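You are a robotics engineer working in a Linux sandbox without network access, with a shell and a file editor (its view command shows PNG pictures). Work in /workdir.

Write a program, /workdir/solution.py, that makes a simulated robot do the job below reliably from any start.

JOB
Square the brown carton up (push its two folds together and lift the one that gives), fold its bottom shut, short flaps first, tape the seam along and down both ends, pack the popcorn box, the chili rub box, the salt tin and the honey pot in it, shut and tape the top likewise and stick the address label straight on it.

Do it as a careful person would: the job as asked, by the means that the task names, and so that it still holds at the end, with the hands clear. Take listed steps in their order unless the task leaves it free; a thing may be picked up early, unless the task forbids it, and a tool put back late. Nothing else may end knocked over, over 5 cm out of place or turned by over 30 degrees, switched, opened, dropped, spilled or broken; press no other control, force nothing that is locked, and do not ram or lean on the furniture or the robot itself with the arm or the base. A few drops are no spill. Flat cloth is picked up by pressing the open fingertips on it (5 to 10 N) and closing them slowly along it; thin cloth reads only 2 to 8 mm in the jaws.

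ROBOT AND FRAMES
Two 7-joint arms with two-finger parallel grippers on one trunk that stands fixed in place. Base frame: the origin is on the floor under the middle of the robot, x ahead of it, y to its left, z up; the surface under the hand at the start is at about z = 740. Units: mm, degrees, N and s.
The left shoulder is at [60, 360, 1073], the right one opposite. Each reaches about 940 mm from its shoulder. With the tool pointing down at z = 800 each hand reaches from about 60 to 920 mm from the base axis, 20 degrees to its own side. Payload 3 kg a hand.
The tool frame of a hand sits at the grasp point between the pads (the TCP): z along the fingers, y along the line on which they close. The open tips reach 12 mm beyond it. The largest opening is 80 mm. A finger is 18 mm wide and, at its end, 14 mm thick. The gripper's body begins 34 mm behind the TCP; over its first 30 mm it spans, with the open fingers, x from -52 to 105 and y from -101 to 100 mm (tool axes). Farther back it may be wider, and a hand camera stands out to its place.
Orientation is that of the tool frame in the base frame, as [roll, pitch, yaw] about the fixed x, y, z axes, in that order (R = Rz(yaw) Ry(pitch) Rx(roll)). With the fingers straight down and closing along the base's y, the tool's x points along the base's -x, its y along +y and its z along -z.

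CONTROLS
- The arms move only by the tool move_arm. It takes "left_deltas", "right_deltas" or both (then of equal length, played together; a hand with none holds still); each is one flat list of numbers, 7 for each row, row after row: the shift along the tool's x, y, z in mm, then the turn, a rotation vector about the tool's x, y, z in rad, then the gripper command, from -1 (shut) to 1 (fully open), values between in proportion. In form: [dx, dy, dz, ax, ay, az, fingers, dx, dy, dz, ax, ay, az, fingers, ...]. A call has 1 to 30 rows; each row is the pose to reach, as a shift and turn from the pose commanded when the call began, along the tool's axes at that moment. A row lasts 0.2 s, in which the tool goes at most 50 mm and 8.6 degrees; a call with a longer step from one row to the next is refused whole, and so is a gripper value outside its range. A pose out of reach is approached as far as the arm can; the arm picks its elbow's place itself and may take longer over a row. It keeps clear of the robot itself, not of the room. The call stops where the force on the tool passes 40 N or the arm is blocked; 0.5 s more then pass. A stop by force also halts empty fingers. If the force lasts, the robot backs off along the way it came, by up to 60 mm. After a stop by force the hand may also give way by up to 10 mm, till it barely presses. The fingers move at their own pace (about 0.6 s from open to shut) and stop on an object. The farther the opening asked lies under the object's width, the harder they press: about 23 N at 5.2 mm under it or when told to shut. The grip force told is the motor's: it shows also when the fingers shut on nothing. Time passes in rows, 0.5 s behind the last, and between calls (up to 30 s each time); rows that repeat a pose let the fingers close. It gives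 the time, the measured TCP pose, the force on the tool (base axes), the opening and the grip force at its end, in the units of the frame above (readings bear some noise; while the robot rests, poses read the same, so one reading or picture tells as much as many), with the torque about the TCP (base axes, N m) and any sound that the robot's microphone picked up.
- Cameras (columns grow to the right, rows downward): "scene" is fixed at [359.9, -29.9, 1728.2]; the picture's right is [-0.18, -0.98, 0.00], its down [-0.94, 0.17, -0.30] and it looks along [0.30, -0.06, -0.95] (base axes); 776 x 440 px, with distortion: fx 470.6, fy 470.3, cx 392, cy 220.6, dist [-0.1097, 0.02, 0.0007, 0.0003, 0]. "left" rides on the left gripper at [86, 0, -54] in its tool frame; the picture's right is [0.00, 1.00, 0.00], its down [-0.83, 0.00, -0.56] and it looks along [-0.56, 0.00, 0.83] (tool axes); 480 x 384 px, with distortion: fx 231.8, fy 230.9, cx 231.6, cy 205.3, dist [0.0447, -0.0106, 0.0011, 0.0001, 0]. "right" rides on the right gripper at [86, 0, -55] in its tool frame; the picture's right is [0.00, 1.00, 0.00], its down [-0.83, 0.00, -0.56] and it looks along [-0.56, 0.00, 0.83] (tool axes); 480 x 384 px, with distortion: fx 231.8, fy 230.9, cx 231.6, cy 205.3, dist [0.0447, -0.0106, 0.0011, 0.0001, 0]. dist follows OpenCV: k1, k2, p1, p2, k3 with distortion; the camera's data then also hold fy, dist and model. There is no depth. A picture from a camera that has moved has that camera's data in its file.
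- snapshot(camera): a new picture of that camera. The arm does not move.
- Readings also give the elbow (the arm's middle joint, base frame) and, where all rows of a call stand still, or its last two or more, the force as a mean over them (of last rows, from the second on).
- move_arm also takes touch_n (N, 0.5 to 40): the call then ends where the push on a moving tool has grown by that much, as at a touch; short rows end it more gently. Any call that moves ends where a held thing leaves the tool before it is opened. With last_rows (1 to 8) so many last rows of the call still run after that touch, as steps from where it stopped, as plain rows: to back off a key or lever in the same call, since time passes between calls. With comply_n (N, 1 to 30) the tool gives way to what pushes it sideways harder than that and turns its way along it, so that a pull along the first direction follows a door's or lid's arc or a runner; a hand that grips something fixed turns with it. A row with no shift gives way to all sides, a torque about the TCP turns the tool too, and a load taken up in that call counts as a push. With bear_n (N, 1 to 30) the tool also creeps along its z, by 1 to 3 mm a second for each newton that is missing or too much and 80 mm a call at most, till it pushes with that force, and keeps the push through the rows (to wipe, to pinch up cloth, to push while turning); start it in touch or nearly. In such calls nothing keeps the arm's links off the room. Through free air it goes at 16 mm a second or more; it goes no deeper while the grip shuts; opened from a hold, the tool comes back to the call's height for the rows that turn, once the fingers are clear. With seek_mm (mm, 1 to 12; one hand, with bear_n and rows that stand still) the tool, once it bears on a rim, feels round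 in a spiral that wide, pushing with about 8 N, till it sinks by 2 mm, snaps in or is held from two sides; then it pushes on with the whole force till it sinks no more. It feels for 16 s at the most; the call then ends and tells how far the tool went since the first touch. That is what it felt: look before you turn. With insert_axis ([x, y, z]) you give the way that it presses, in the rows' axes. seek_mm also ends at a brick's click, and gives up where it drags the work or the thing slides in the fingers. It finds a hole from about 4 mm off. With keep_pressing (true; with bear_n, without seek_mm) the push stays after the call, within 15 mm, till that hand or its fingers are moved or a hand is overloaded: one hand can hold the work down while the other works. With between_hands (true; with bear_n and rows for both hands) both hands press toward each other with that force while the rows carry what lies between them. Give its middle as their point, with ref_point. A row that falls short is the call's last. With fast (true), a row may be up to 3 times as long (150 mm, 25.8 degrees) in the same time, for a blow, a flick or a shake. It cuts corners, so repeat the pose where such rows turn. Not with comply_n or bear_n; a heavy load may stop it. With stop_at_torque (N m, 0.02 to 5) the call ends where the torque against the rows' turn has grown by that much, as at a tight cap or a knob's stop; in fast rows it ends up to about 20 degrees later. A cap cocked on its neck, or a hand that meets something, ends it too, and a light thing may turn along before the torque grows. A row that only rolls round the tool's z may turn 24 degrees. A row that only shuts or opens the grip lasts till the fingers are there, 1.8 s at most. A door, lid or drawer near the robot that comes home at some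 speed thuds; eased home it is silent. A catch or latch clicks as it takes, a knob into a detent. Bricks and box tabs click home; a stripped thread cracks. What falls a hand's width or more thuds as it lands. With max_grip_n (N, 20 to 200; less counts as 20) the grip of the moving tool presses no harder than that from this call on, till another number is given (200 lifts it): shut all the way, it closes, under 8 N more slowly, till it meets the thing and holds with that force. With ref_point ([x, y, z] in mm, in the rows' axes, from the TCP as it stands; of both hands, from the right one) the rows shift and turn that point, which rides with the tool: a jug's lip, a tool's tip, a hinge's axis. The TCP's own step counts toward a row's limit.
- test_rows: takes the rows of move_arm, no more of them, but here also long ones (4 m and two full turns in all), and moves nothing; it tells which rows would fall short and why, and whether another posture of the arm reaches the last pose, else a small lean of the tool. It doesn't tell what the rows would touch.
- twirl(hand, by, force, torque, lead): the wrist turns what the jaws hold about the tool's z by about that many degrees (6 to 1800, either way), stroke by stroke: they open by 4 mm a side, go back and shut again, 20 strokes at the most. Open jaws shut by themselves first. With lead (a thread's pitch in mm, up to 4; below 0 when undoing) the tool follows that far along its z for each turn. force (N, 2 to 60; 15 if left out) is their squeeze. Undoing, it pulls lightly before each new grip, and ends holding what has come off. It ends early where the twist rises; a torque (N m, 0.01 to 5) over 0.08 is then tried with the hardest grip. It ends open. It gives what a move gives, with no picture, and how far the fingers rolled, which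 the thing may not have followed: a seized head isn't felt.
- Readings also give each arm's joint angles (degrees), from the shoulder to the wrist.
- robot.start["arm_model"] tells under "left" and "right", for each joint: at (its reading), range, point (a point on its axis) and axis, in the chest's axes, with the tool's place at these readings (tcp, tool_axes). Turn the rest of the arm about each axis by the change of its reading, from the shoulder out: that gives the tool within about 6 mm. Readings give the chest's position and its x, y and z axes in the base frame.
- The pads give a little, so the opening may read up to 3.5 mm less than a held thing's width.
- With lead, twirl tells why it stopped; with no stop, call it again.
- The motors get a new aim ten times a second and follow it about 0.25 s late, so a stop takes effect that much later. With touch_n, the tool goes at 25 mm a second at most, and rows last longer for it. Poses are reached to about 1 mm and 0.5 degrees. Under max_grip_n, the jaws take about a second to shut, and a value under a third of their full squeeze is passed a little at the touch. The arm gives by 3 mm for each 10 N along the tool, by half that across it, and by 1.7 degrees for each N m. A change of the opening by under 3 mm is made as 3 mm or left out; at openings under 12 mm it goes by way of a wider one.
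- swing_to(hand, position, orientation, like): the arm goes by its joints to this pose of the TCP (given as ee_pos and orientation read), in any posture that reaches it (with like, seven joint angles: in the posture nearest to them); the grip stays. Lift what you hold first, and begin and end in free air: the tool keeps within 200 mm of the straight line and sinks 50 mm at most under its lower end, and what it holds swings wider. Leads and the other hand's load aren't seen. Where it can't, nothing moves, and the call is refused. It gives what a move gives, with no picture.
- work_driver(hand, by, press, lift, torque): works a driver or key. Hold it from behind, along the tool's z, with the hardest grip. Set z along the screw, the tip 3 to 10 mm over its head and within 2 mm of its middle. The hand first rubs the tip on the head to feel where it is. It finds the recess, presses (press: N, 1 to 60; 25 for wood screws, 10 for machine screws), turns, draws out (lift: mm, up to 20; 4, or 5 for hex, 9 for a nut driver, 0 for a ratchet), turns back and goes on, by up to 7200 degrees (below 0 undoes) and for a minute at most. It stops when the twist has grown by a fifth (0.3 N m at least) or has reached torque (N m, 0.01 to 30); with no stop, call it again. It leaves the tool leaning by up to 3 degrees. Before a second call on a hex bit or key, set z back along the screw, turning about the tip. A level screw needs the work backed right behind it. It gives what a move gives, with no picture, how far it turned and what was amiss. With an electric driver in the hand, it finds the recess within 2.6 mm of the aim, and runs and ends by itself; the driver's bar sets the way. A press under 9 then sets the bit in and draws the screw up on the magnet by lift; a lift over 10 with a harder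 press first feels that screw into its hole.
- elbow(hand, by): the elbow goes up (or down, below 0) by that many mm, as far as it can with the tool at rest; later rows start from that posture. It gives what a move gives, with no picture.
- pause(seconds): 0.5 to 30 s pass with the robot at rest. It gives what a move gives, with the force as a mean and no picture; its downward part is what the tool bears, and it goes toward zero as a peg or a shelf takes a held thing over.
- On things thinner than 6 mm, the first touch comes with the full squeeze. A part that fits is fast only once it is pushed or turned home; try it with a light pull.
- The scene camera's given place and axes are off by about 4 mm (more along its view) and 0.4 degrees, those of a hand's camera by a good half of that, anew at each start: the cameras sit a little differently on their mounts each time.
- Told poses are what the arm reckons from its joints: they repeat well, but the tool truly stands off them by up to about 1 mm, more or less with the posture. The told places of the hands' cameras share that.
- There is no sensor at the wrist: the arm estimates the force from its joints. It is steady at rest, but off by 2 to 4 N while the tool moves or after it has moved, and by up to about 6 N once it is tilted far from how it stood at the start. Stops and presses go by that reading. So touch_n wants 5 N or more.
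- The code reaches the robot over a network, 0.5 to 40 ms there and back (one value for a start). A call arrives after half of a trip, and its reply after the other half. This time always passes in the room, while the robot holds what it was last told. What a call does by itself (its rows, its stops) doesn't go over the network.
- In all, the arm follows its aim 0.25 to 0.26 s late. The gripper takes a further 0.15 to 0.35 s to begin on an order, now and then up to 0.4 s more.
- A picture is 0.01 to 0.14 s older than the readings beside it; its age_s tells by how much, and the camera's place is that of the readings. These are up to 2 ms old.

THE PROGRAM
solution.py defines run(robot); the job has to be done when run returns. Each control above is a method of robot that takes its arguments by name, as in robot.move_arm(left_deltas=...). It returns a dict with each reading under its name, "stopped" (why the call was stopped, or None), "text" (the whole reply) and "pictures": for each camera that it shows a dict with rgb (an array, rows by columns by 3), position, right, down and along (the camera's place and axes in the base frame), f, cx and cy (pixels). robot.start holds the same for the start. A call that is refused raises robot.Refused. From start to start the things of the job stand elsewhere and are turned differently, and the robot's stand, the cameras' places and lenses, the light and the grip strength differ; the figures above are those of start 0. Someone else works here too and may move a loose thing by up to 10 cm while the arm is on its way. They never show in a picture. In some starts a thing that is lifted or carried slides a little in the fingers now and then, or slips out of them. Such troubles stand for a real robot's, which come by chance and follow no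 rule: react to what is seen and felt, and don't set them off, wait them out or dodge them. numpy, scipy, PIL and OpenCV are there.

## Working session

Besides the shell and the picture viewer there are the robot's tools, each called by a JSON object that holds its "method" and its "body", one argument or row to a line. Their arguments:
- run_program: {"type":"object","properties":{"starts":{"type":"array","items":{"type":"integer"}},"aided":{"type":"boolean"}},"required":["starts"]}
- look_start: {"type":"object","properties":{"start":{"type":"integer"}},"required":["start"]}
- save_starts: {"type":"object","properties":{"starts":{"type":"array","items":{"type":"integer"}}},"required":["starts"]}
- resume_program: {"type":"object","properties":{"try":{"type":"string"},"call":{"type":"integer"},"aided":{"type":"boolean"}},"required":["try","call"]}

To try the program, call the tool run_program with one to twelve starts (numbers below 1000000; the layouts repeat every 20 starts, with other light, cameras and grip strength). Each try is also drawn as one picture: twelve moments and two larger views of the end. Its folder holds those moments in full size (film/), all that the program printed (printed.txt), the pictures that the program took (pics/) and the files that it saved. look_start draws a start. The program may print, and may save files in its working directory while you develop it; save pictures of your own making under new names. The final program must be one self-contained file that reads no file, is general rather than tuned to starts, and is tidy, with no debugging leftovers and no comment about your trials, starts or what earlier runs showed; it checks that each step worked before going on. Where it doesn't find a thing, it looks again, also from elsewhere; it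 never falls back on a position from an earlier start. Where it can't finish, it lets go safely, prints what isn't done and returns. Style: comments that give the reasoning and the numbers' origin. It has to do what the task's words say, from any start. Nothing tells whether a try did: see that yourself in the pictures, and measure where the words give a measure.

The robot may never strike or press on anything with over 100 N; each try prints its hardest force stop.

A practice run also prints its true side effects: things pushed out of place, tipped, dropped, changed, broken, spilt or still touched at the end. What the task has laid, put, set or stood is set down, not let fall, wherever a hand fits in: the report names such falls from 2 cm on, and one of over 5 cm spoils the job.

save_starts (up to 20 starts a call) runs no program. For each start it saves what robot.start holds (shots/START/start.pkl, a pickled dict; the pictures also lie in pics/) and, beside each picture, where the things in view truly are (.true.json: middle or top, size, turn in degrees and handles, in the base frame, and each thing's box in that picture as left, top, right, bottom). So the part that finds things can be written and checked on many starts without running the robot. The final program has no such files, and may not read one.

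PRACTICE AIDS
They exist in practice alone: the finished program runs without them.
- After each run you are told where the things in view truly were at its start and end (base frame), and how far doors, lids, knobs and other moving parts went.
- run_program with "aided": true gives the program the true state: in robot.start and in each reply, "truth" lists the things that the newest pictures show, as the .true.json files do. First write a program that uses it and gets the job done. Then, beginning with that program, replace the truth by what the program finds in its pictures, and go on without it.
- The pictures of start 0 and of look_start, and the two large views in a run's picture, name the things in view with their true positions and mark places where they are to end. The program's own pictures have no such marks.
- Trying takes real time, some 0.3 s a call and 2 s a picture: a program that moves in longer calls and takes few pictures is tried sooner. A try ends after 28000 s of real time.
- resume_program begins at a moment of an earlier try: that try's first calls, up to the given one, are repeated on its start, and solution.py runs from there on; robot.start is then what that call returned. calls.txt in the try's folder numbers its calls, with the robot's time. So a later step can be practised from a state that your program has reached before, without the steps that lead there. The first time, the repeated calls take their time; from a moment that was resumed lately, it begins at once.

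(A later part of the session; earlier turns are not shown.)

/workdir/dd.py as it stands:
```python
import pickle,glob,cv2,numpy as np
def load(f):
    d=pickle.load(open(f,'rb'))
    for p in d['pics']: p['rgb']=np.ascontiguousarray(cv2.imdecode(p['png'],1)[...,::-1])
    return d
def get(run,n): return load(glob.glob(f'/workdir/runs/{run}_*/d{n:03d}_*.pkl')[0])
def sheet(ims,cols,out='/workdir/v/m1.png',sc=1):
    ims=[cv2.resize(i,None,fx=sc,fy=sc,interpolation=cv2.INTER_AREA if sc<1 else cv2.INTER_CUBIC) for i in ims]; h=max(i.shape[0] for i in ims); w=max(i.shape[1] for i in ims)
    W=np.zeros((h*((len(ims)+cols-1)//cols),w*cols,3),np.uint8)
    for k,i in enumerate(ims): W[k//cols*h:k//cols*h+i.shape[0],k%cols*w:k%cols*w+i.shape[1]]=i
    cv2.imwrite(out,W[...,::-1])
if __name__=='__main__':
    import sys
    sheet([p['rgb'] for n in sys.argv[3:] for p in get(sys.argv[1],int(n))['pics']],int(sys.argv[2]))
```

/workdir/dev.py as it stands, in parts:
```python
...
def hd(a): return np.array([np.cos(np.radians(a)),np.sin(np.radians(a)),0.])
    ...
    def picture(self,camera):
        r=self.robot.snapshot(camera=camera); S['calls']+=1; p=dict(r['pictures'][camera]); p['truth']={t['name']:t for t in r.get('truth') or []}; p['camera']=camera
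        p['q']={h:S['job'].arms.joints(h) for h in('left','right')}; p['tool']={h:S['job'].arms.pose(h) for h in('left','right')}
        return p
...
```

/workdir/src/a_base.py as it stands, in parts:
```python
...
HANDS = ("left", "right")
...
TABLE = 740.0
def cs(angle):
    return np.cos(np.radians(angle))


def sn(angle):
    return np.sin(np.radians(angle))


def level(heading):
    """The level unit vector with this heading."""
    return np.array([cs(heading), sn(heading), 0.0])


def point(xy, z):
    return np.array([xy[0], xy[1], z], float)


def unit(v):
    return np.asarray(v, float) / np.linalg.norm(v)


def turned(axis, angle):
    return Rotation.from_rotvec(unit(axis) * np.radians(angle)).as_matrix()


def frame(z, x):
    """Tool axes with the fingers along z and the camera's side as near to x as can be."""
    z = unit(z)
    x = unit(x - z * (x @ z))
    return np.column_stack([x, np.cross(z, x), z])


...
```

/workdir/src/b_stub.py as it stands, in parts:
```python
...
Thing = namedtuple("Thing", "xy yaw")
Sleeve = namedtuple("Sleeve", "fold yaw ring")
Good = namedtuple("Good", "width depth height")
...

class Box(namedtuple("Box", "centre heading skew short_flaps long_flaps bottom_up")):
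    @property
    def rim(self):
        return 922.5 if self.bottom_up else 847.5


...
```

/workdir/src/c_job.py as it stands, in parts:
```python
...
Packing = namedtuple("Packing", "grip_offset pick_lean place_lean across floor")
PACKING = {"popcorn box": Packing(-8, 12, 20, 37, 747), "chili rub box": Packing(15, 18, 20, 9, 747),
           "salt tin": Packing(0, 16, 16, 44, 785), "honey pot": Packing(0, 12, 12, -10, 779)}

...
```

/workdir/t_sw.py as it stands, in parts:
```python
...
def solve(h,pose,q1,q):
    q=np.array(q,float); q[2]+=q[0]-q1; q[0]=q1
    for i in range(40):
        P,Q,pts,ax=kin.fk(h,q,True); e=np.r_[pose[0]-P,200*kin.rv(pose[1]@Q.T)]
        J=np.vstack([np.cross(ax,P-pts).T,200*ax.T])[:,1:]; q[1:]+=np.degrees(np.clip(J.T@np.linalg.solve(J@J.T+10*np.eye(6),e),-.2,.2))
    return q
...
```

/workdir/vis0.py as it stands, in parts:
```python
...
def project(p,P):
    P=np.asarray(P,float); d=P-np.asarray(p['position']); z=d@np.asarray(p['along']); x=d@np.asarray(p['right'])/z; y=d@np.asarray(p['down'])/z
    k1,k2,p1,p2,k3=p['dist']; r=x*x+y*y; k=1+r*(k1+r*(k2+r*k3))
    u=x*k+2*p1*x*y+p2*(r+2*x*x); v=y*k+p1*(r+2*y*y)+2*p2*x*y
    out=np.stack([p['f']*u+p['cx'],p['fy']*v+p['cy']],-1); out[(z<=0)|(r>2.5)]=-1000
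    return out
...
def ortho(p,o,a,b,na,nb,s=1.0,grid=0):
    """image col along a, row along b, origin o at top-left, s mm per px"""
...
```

View /workdir/v/m1.png

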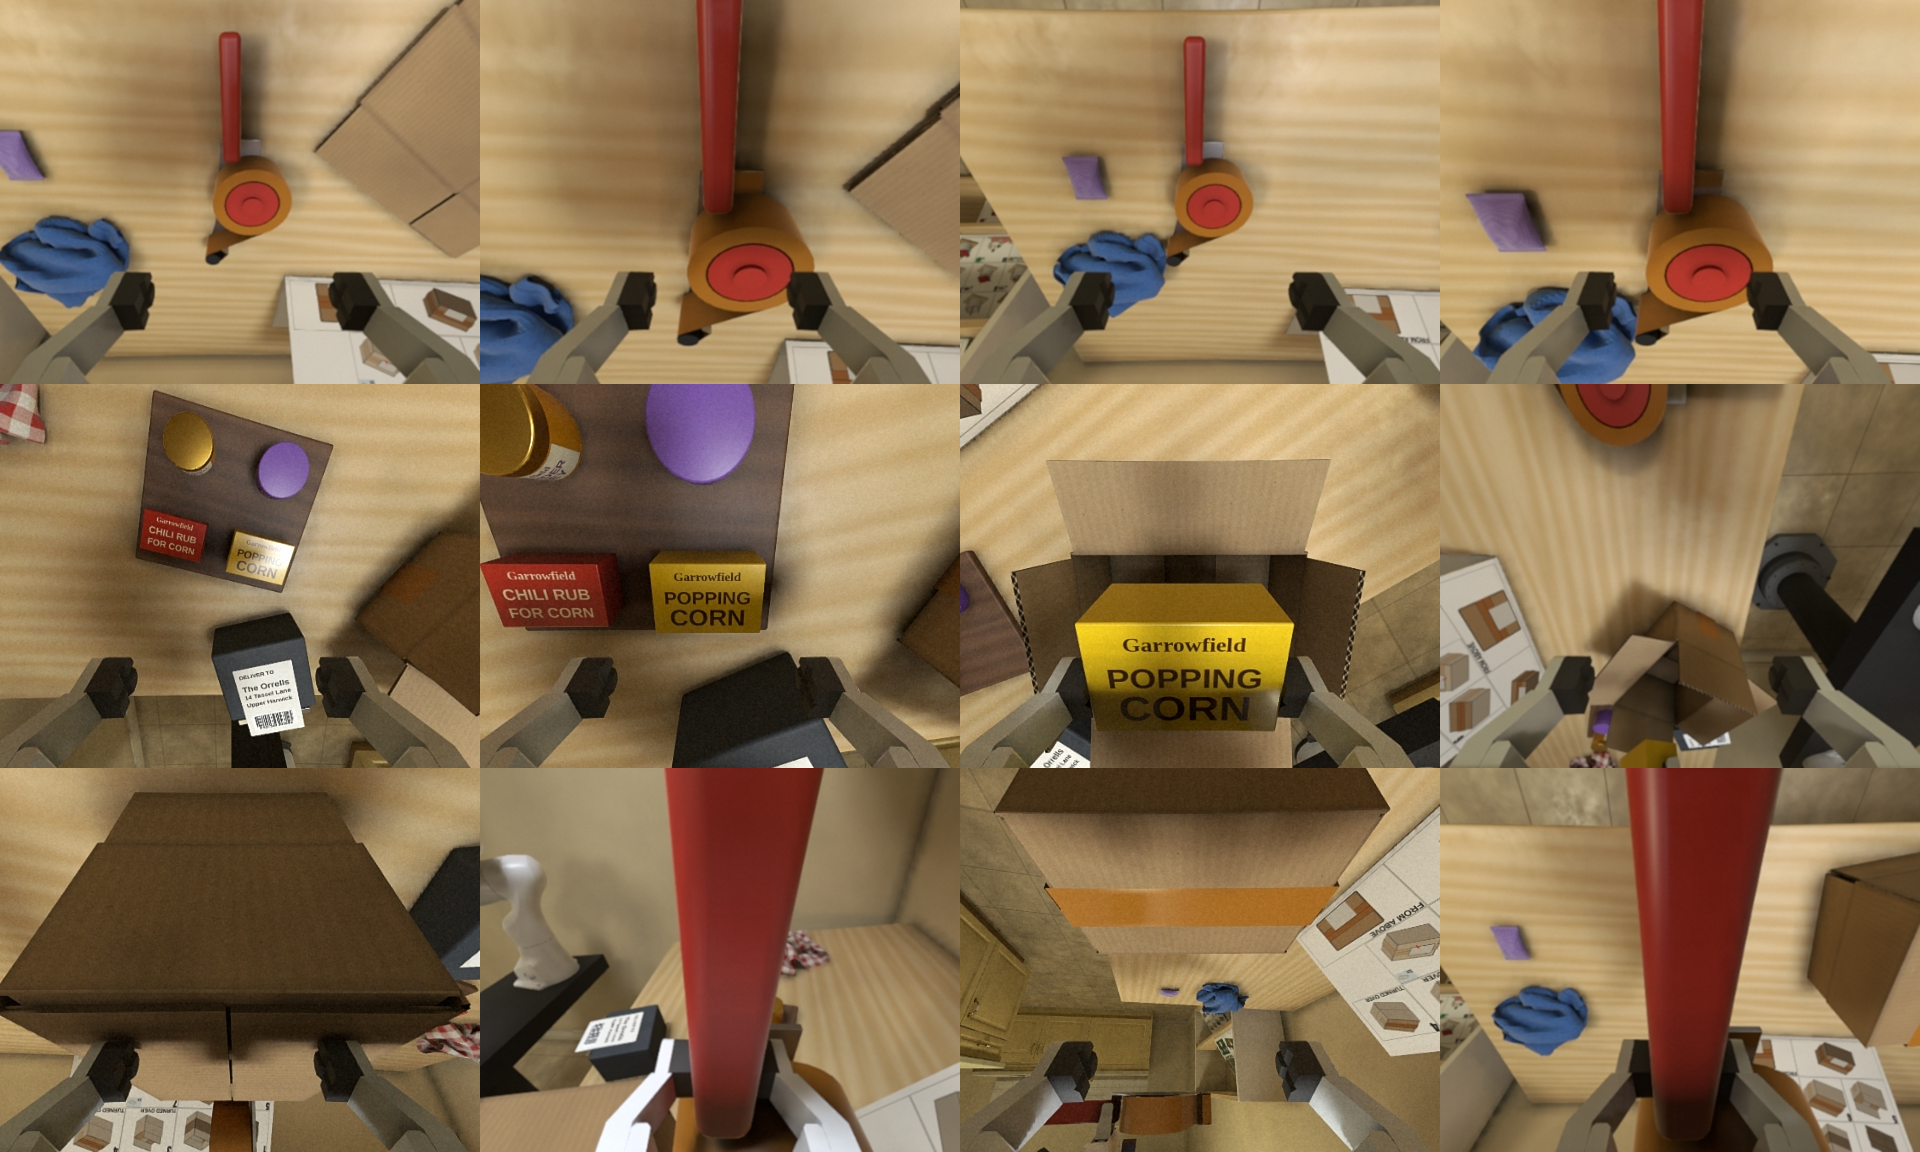

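```bash
cd /workdir && python - <<'E'
import dd,vis0,numpy as np,cv2
from dev import hd
ims=[]
for r,n in (('059',2),('059',3),('056',2),('056',3)):
    d=dd.get(r,n); xy,yaw=d['true']; p=d['pics'][0]
    for z in (785,796):
        o=np.array([*xy,z])-130*hd(yaw)+100*hd(yaw+90)
        ims.append(vis0.ortho(p,o,hd(yaw),-hd(yaw+90),340,160,0.5,20))
dd.sheet(ims,2)
E
```

```text
(no output)
```

View /workdir/v/m1.png

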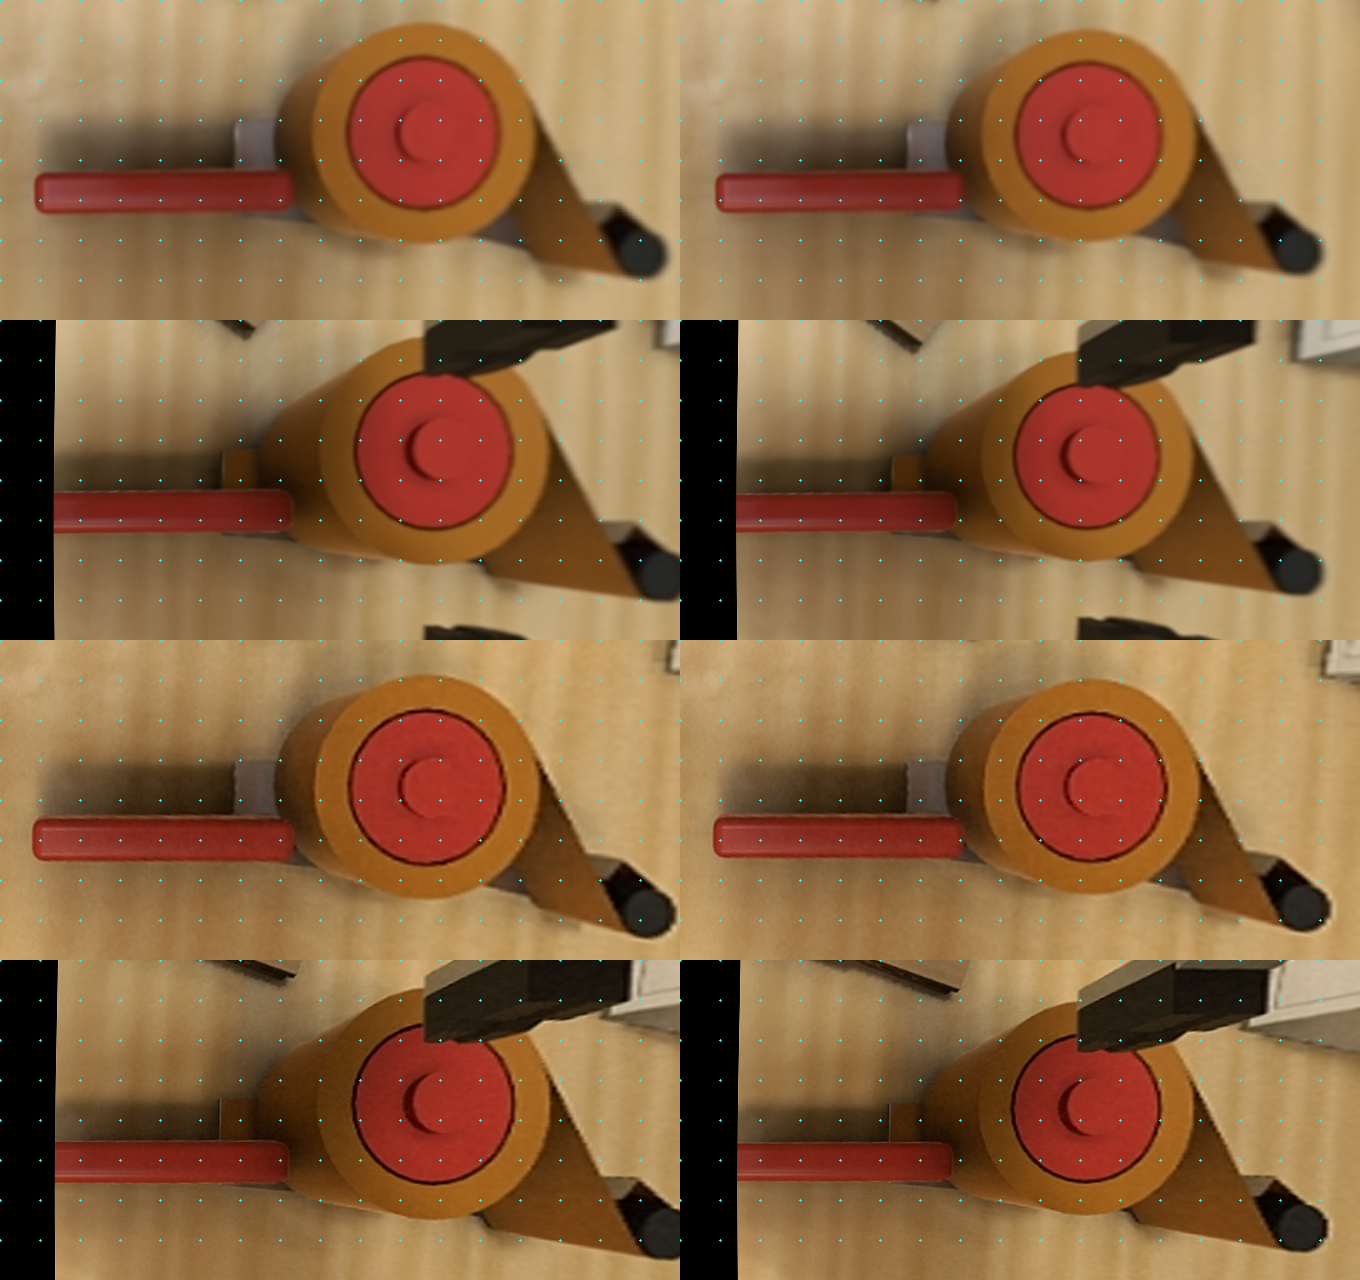

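```bash
cd /workdir && python - <<'E'
import dd,vis0,numpy as np,cv2,pickle
from scipy.spatial.transform import Rotation as Ro
ims=[]
for s in range(20):
    st=pickle.load(open(f'shots/{s}/start.pkl','rb'))
    for h in('left','right'):
        p=st['pictures'][h]; R=Ro.from_euler('xyz',st[h+'_orientation'],degrees=True).as_matrix(); t=np.array(st[h+'_ee_pos'])
        if s<4: print(s,h,(R.T@(p['position']-t)).round(1),(R.T@p['along']).round(3),round(p['f'],1),round(p['cx'],1),round(p['cy'],1),st[h+'_width'])
        if s<4:
            im=cv2.resize(np.hstack([p['rgb'][255:350,70:160],p['rgb'][255:350,305:395]]),None,fx=5,fy=5,interpolation=cv2.INTER_CUBIC)
            im=(255*(im/255)**.6).astype(np.uint8)
            for sg,x0,ox in((-1,70,0),(1,305,90)):
                for x in(-9,9):
                    for y in(40,54):
                        for z in(-6,12):
                            uv=vis0.project(p,(t+R@np.array([x,sg*y,z]))[None])[0]
                            cv2.circle(im,(int((uv[0]-x0+ox+.5)*5),int((uv[1]-255+.5)*5)),3,(255,0,0) if z==12 else (0,255,255),-1)
            ims.append(im)
dd.sheet(ims,2)
E
```

```text
0 left [ 85.7   1.  -54.6] [-0.563 -0.     0.827] 231.8 231.6 205.3 80.0
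0 right [ 86.    0.2 -55.2] [-0.562 -0.     0.827] 231.8 231.6 205.3 80.0
1 left [ 85.2   0.2 -54.6] [-0.564  0.001  0.826] 231.8 231.6 205.3 79.9
1 right [ 85.5   0.3 -55.1] [-0.564  0.001  0.826] 231.8 231.6 205.3 79.9
2 left [ 85.4   0.4 -54.6] [-0.563  0.     0.827] 231.8 231.6 205.3 80.0
2 right [ 85.4   0.6 -54.9] [-0.562  0.001  0.828] 231.8 231.6 205.3 80.0
3 left [ 85.3  -0.9 -54.7] [-0.562 -0.002  0.827] 231.8 231.6 205.3 80.1
3 right [ 85.1  -0.6 -55.1] [-0.563 -0.001  0.827] 231.8 231.6 205.3 80.1
```

View /workdir/v/m1.png

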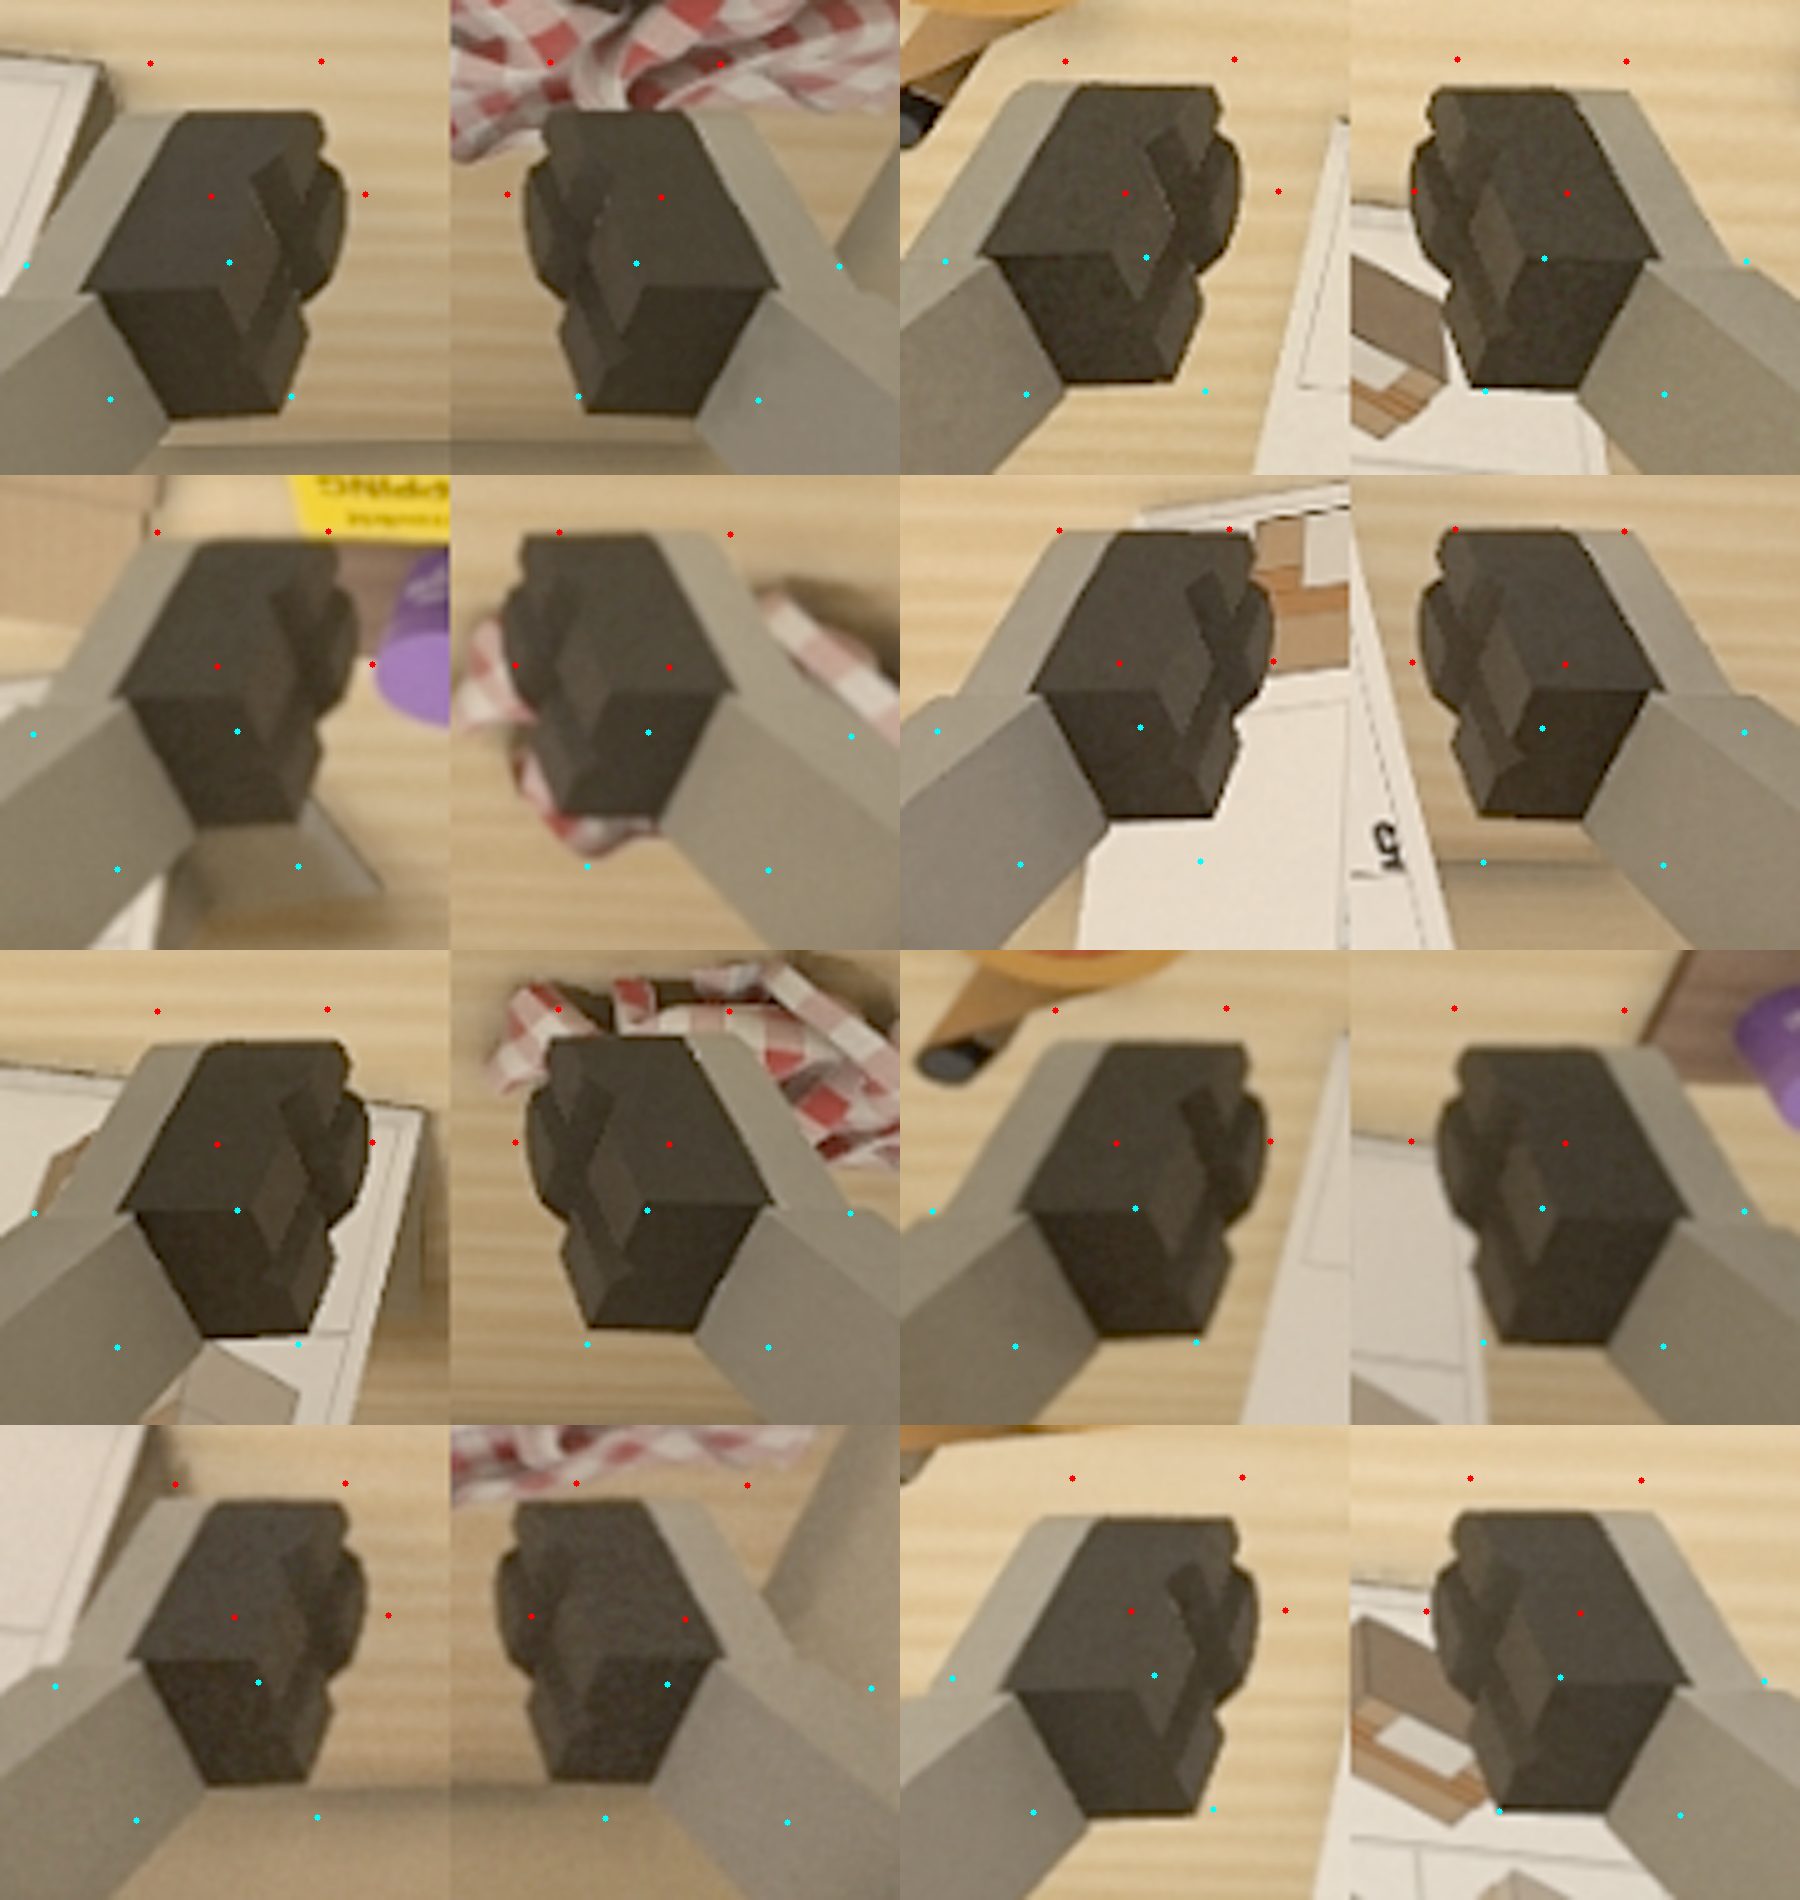

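```bash
cd /workdir && cat > src/b_see.py <<'E'


# ---------------------------------------------------------------------------- shapes
Thing = namedtuple("Thing", "xy yaw")
Sleeve = namedtuple("Sleeve", "fold yaw ring")
Good = namedtuple("Good", "width depth height round colour")
GOODS = {"popcorn box": Good(72, 50, 38, False, "yellow"), "chili rub box": Good(72, 46, 32, False, "red"),
         "salt tin": Good(53, 53, 40, True, "purple"), "honey pot": Good(49, 49, 46, True, "yellow")}
BOARD, FEEDER = 752.0, 815.0
CARD = 3.5


class Box(namedtuple("Box", "centre heading skew short_flaps long_flaps bottom_up")):
    @property
    def rim(self):
        return 922.5 if self.bottom_up else 847.5


class Shape(namedtuple("Shape", "points runs swell panels paint")):
    """An outline in short pieces (middle, run, and half the sheet's thickness), the panels that
    may hide it (corner and two sides), and points that bear the thing's colour."""

    def join(self, other):
        return Shape(*map(np.concatenate, zip(self, other)))

    def moved(self, axes, origin):
        panels = self.panels @ axes.T
        panels[:, 0] += origin
        return Shape(self.points @ axes.T + origin, self.runs @ axes.T, self.swell @ axes.T, panels,
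                     self.paint @ axes.T + origin)


def sheets(panels, thickness=0.01, painted=False, pieces=10):
    panels = np.array(panels, float)
    corner, a, b = panels[:, 0], panels[:, 1], panels[:, 2]
    starts, edges = np.stack([corner, corner + a, corner + a + b, corner + b], 1), np.stack([a, b, -a, -b], 1)
    points = starts[:, :, None] + edges[:, :, None] * ((np.arange(pieces) + 0.5) / pieces)[:, None]
    normal = np.cross(a, b)
    swell = normal * thickness / 2 / np.linalg.norm(normal, axis=1, keepdims=True)
    paint = [corner + a * i + b * j for i in (0.15, 0.5, 0.85) for j in (0.15, 0.5, 0.85) if painted]
    return Shape(points.reshape(-1, 3), np.repeat(edges.reshape(-1, 3), pieces, 0) / pieces,
                 np.repeat(swell, 4 * pieces, 0), panels, np.reshape(paint, (-1, 3)))


def line(corners, pieces=1, paint=()):
    corners = np.array(corners, float)
    runs = np.diff(corners, axis=0) / pieces
    points = (corners[:-1, None] + runs[:, None] * (np.arange(pieces) + 0.5)[:, None]).reshape(-1, 3)
    return Shape(points, np.repeat(runs, pieces, 0), 0 * points, np.zeros((0, 3, 3)), np.reshape(paint, (-1, 3)))


def disc(centre, radius, painted=True):
    spokes = np.array([level(angle) for angle in range(0, 361, 10)]) * radius
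    return line(centre + spokes, paint=centre + 0.7 * spokes[::4] if painted else ())


def sleeve_shape(ring):
    """Origin at the lower fold, x along the wall that lies on the table."""
    short, long = 150 * (X * cs(ring) + Z * sn(ring)), 220 * X
    panels, corner = [], point((0, 0), TABLE + 3.5)
    for side, end in ((short, 126), (long, 129.5), (-short, 126), (-long, 129.5)):
        along = unit(side)
        middle = corner + np.cross(along, Y) * CARD / 2
        panels.append((middle - 53 * Y, side, 106 * Y))
        panels += [(middle + 2 * along + 53 * y, side - 4 * along, (end - 53) * y) for y in (Y, -Y)]
        corner = corner + side
    return sheets(panels, CARD)


def box_shape(rim, skew, far, near, left, right):
    """Origin under the middle, x along the long walls. A flap's angle is 0 upright, 90 shut."""
    short, long = 150 * level(90 + skew), 220 * X
    panels, corner = [], point(-(short + long) / 2, TABLE)
    for side, angle, hinge in ((long, right, rim), (short, far, rim - CARD), (-long, left, rim), (-short, near, rim - CARD)):
        along = unit(side)
        inward = np.cross(Z, along)
        middle = corner - inward * CARD / 2
        panels.append((middle, side, Z * (hinge - TABLE)))
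        panels.append((point(middle, hinge) + 2 * along, side - 4 * along, 76 * (Z * cs(angle) + inward * sn(angle))))
        corner = corner + side
    return sheets(panels, CARD)


def gun_shape():
    """Origin at the place to grip, x toward the roll."""
    hub = np.array([74.0, 30.0, 795.0])
    return sheets([((-113, -10.3, 783), 128 * X, 20.6 * Y)], painted=True).join(disc(hub, 37)).join(disc(hub, 54, False))


def good_shape(good):
    """x along the short side."""
    if good.round:
        return disc(Z * (BOARD + good.height), good.width / 2)
    a, b, up = good.depth * X, good.width * Y, good.height * Z
    corner = point(-(a + b) / 2, BOARD)
    return sheets([(corner + up, a, b)], painted=True).join(
        sheets([(corner, a, up), (corner + b, a, up), (corner, b, up), (corner + a, b, up)], pieces=4))


def label_shape(height):
    return sheets([((-57, -38, height), 114 * X, 76 * Y)], painted=True)


def pads_shape():
    """The black pads of the open fingers as the hand's own camera sees them, in the tool frame."""
    left, right = (line([(9, y * 41, 9.5), (9, y * 50.5, 9.5), (9, y * 50.5, -6), (9, y * 49.5, -6), (-9, y * 49.5, -6),
                         (-9, y * 41, -6)], 4) for y in (1, -1))
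    return left.join(right)


# ---------------------------------------------------------------------------- seeing
TONES = np.array([[1 / 3, 1 / 3, 1 / 3], [3.6, -5, 1.4], [1, 0, -1]], np.float32)
DIRECTIONS = 12
COLOURS = {"red": (0, 14, 0.45, 0.2), "yellow": (46, 14, 0.68, 0.25), "purple": (275, 40, 0.2, 0.2)}


class View:
    """A picture without its distortion, and how clear an edge of each direction is at each pixel."""

    def __init__(self, picture):
        camera = np.array([[picture["f"], 0, picture["cx"]], [0, picture["fy"], picture["cy"]], [0, 0, 1]])
        self.size = np.array(picture["rgb"].shape[1::-1])
        maps = cv2.initUndistortRectifyMap(camera, np.array(picture["dist"], float), None, camera, self.size, cv2.CV_32FC1)
        self.rgb = cv2.remap(np.asarray(picture["rgb"], np.float32), *maps, cv2.INTER_LINEAR, borderMode=cv2.BORDER_REPLICATE)
        self.eye = np.array(picture["position"], float)
        self.lens = camera @ np.array([picture[axis] for axis in ("right", "down", "along")])
        tones = cv2.GaussianBlur(np.log(self.rgb + 16) @ TONES.T, (0, 0), 0.8)
        slope_x, slope_y = (cv2.Sobel(tones, -1, *order) / 8 for order in ((1, 0), (0, 1)))
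        column, row = np.meshgrid(np.arange(-5, 6), np.arange(-5, 6))
        edges = []
        for angle in np.arange(DIRECTIONS) * 180 / DIRECTIONS:
            c, s = float(cs(angle)), float(sn(angle))
            stroke = np.exp(-((column * c + row * s) / 4.5) ** 2 - ((row * c - column * s) / 0.6) ** 2)
            step = cv2.filter2D(slope_y * c - slope_x * s, -1, stroke / stroke.sum())
            step = np.sqrt(np.einsum("ijk,ijk->ij", step, step))
            step = step / (step + 0.06)
            edges.append(step - cv2.blur(step, (13, 13)))
        self.edges = np.array(edges)
        self.edges[:, (0, -1)] = self.edges[:, :, (0, -1)] = 0
        self.wide_edges = np.array([cv2.dilate(edge, np.ones((3, 3))) for edge in self.edges])
        self.hsv = cv2.cvtColor(cv2.GaussianBlur(self.rgb, (0, 0), 1.2) / 255, cv2.COLOR_RGB2HSV)

    def pixels(self, points):
        ray = (points - self.eye) @ self.lens.T
        return ray[..., :2] / np.maximum(ray[..., 2:], 1)

    def index(self, pixels):
        column, row = np.moveaxis(np.clip(np.rint(pixels), 0, self.size - 1).astype(int), -1, 0)
        return row, column

    def shows(self, colour, points):
        hue, saturation, value = np.moveaxis(self.hsv[self.index(self.pixels(points))], -1, 0)
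        if colour == "white":
            return (saturation < 0.25) & (value > 0.45)
        middle, spread, least_saturation, least_value = COLOURS[colour]
        return (abs((hue - middle + 180) % 360 - 180) < spread) & (saturation > least_saturation) & (value > least_value)

    def outline(self, shape):
        """The pieces in sight: their numbers, their offset to the sheet's contour, their run in pixels."""
        normal = np.cross(shape.panels[:, 1], shape.panels[:, 2])
        normal /= np.linalg.norm(normal, axis=1, keepdims=True)
        to_panel = np.linalg.inv(np.stack([shape.panels[:, 1], shape.panels[:, 2], normal], 1))
        local = (np.vstack([shape.points, self.eye]) - shape.panels[:, :1]) @ to_panel
        there, eye = local[:, :-1], local[:, -1:]
        behind = there[..., 2] * np.sign(eye[..., 2]) < -CARD
        through = there + (eye - there) * (abs(there[..., 2:]) / (abs(there[..., 2:]) + abs(eye[..., 2:]) + 1e-9))
        seen = np.flatnonzero(~(behind & (abs(through[..., :2] - 0.5) < 0.51).all(-1)).any(0))
        points, runs, swell = shape.points[seen], shape.runs[seen], shape.swell[seen]
        sight = points - self.eye
        side = -np.sign(np.sum(sight * swell, 1) * np.sum(sight * np.cross(runs, swell), 1))
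        return seen, swell * side[:, None], self.pixels(points + runs / 2) - self.pixels(points - runs / 2)


def direction(runs):
    return np.rint(np.arctan2(runs[:, 1], runs[:, 0]) / np.pi * DIRECTIONS).astype(int) % DIRECTIONS


class Fit:
    """Lays shape(values) on the edges of some views. The first two values are x and y."""

    def __init__(self, views, shape, colour=None):
        self.views, self.shape, self.colour = views, shape, colour

    def score(self, values, shifts=np.zeros((1, 1, 3)), wide=False):
        shape, total = self.shape(values), 0
        for view in self.views:
            seen, swell, runs = view.outline(shape)
            lengths = np.linalg.norm(runs, axis=1)
            edges = view.wide_edges if wide else view.edges
            total += (edges[direction(runs), *view.index(view.pixels(shape.points[seen] + swell + shifts))] - 0.04) @ lengths
            if self.colour:
                total += view.shows(self.colour, shape.paint + shifts).mean(1) * 0.15 * lengths.sum()
        return total

    def search(self, values, reach, step, turns):
        offsets = np.arange(-reach, reach + 1, step)
        shifts = np.stack(np.meshgrid(offsets, offsets, [0]), -1).reshape(-1, 1, 3)
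        tries = [np.concatenate([values[:2], [values[2] + turn], values[3:]]) for turn in turns]
        scores = np.array([self.score(each, shifts, True) for each in tries])
        turn, shift = np.unravel_index(scores.argmax(), scores.shape)
        tries[turn][:2] += shifts[shift, 0, :2]
        return tries[turn]

    def scan(self, values, number, choices):
        tries = [np.concatenate([values[:number], [choice], values[number + 1:]]) for choice in choices]
        return max(tries, key=lambda each: self.score(each, wide=True)[0])

    def refine(self, values, reaches=(4, 3, 2, 2)):
        """Gauss-Newton steps toward the nearest clear edges. Returns the values and the share of
        the outline that lies on one."""
        for reach in reaches:
            shape, nudged = self.shape(values), [self.shape(values + d) for d in np.eye(len(values)) * 0.5]
            offsets = np.arange(-reach, reach + 0.1, 0.25)
            normal, gain, found, whole = 0.02 * np.eye(len(values)), 0, 0, 1e-9
            for view in self.views:
                seen, swell, runs = view.outline(shape)
                lengths = np.linalg.norm(runs, axis=1) + 1e-9
                across = runs[:, ::-1] * (-1, 1) / lengths[:, None]
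                pixels = view.pixels(shape.points[seen] + swell)
                column, row = np.moveaxis(pixels[:, None] + offsets[:, None] * across[:, None], -1, 0)
                clear = map_coordinates(view.edges, (direction(runs)[:, None] + 0 * row, row, column), order=1)
                gap = offsets[(clear - 0.04 * (offsets / reach) ** 2).argmax(1)]
                on_edge = (clear.max(1) > 0.08) & (abs(gap) < reach)
                weight = lengths * on_edge * np.minimum(clear.max(1), 0.25) / (1 + (2 * gap / reach) ** 2)
                slopes = np.array([2 * np.sum((view.pixels(each.points[seen] + swell) - pixels) * across, 1) for each in nudged])
                normal += (slopes * weight) @ slopes.T
                gain += (slopes * weight) @ gap
                found += lengths @ on_edge
                whole += lengths @ ((pixels > 0) & (pixels < view.size)).all(1)
            values = values + np.linalg.solve(normal, gain)
        return values, found / whole


def lying(model):
    """shape(values) for a model on the table: x, y, yaw, and then the model's own values."""
    return lambda values: model(*values[3:]).moved(turned(Z, values[2]), point(values, 0))
E
sed -i 's/^from scipy.spatial.transform/from scipy.ndimage import map_coordinates\nfrom scipy.spatial.transform/' src/a_base.py
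cat > vt.py <<'E'
import numpy as np, cv2, pickle, time, dd
exec(open('/workdir/src/a_base.py').read()); exec(open('/workdir/src/b_see.py').read())
def draw(view,shape,col=(0,255,255),sc=2,im=None):
    if im is None: im=cv2.resize(view.rgb.astype(np.uint8),None,fx=sc,fy=sc,interpolation=cv2.INTER_CUBIC)
    seen,sw,runs=view.outline(shape); px=view.pixels(shape.points[seen]+sw)
    for p in px: cv2.circle(im,(int((p[0]+.5)*sc),int((p[1]+.5)*sc)),1,col,-1)
    return im
def start(s):
    st=pickle.load(open(f'/workdir/shots/{s}/start.pkl','rb')); out={}
    for h in HANDS:
        p=dict(st['pictures'][h]); p['tool']={h:(np.array(st[h+'_ee_pos']),Rotation.from_euler('xyz',st[h+'_orientation'],degrees=True).as_matrix())}; p['camera']=h; out[h]=p
    return out
E
python --version; python - <<'E'
from vt import *
d=dd.get('059',8); t=time.time(); V=[View(p) for p in d['pics']]; print(time.time()-t)
for n in (0,4,8,11,17):
  for p in dd.get('059',n)['pics']:
    o,R=p['tool'][p['camera']]; print(p['camera'],(R.T@(p['position']-o)).round(1),end=' ')
  print()
ims=[]
for n in (0,7,9):
    d=dd.get('059',n); V=[View(p) for p in d['pics']]; t=d['true']
    sh=lying(sleeve_shape)(np.array([*t[0],t[1],t[2]])) if d['kind']=='sleeve' else lying(lambda *a:box_shape(922.5,*a))(np.array([*t[0],t[1],t[2],*t[3],*t[4]]))
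    for v in V:
        ims.append(draw(v,sh)[:540]); 
dd.sheet(ims,2)
E
```

```text
Python 3.13.15
0.19874119758605957
left [ 86.4  -0.8 -54.8] right [ 85.3   1.  -55.1] 
left [ 86.4  -0.2 -55.1] right [ 85.5   1.  -55. ] 
left [ 86.2  -0.3 -54.5] right [ 86.    0.8 -55.3] 
left [ 86.   -0.5 -55. ] right [ 85.4   0.7 -55. ] 
left [ 86.   -0.5 -54.7] right [ 85.7   0.9 -54.9] 
```

View /workdir/v/m1.png

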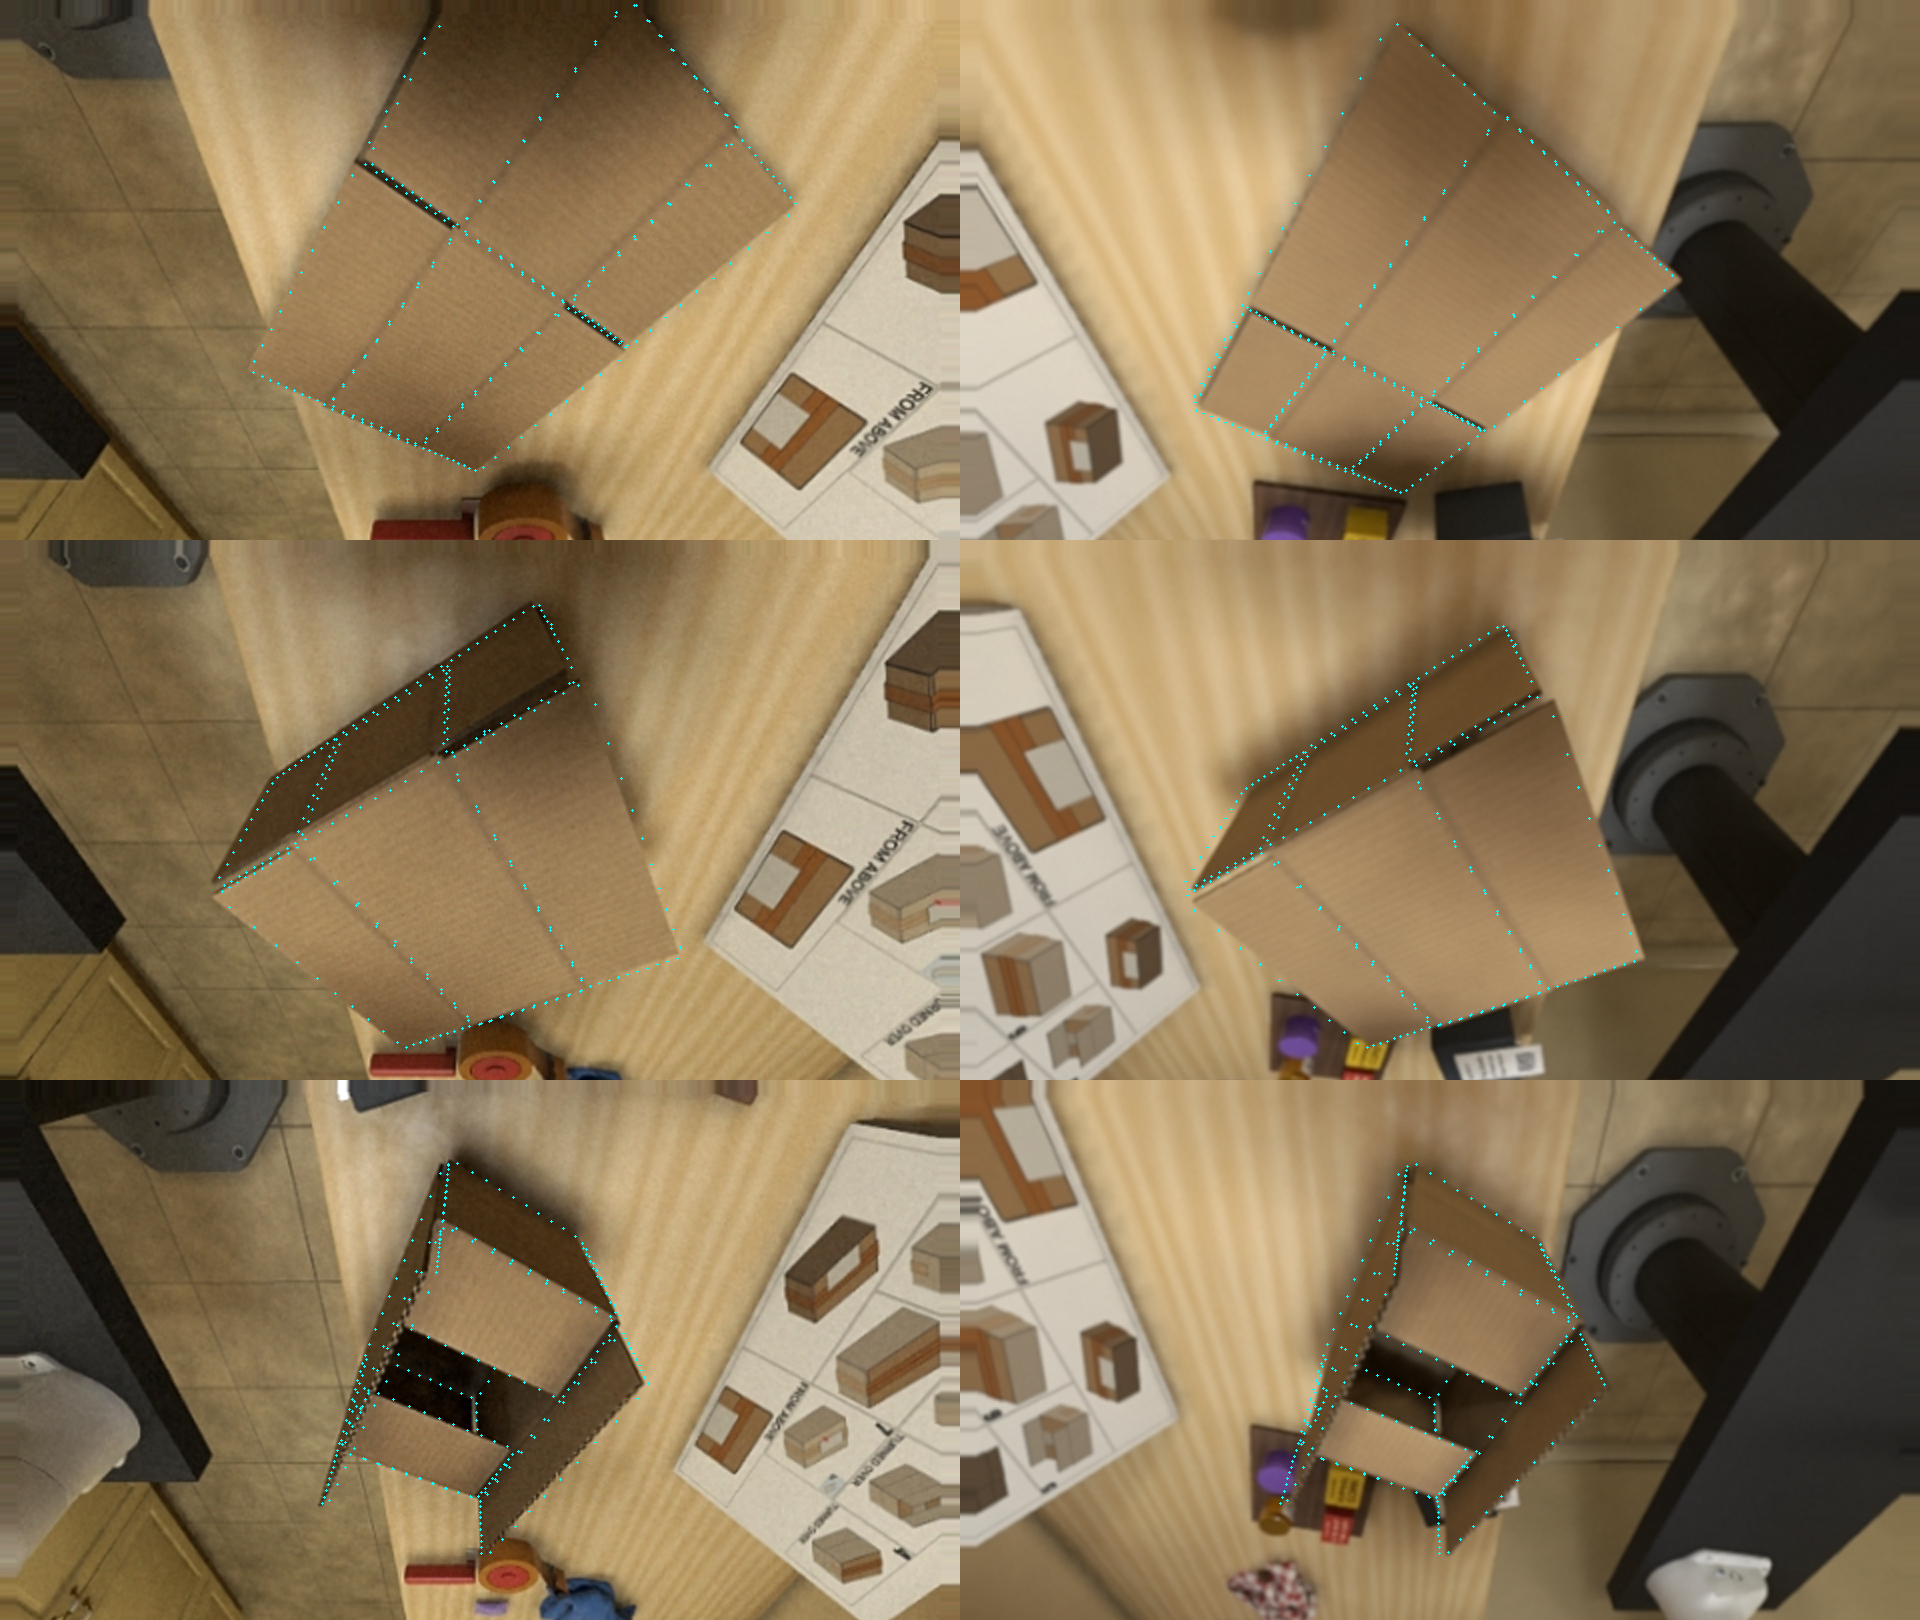

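```bash
cd /workdir && cat > t_pad.py <<'E'
from vt import *
import vis0
def pads(p,v,shape):
    o,R=p['tool'][p['camera']]
    f=Fit([v],lambda val: shape.moved(R,o+val))
    return f.refine(f.search(np.zeros(3),8,1,range(-8,9)))
P=[p for s in range(20) for p in start(s).values()]; V=[View(p) for p in P]
out=[pads(p,v,pads_shape()) for p,v in zip(P,V)]
E_=np.array([p['tool'][p['camera']][1].T@o[0] for p,o in zip(P,out)]); print(E_.mean(0).round(2),E_.std(0).round(2)); print(np.round([o[1] for o in out],2))
# mean picture on planes x=9 and z=-6 after the correction
acc=[0,0]
for p,o in zip(P,out):
    t,R=p['tool'][p['camera']]
    acc[0]=acc[0]+vis0.ortho(p,t+o[0]+R@[9,-65,15],R[:,1],-R[:,2],130,30,.08).astype(float)
    acc[1]=acc[1]+vis0.ortho(p,t+o[0]+R@[15,-65,-6],R[:,1],-R[:,0],130,30,.08).astype(float)
ims=[(255*(a/40/255)**.6).astype(np.uint8) for a in acc]
for im in ims:
    for i in range(0,130,5):
        for j in range(0,30,5): cv2.circle(im,(int(i/.08),int(j/.08)),2,(0,255,255),-1)
dd.sheet(ims,1)
E
python t_pad.py
```

```text
[-1.68  0.08  1.35] [1.85 1.58 2.28]
[1.   1.   0.98 1.   1.   0.99 1.   1.   1.   1.   1.   1.   0.99 1.
 1.   1.   1.   1.   1.   1.   1.   0.99 1.   1.   1.   1.   1.   1.
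 1.   1.   1.   1.   1.   1.   1.   1.   1.   1.   1.   1.  ]
```

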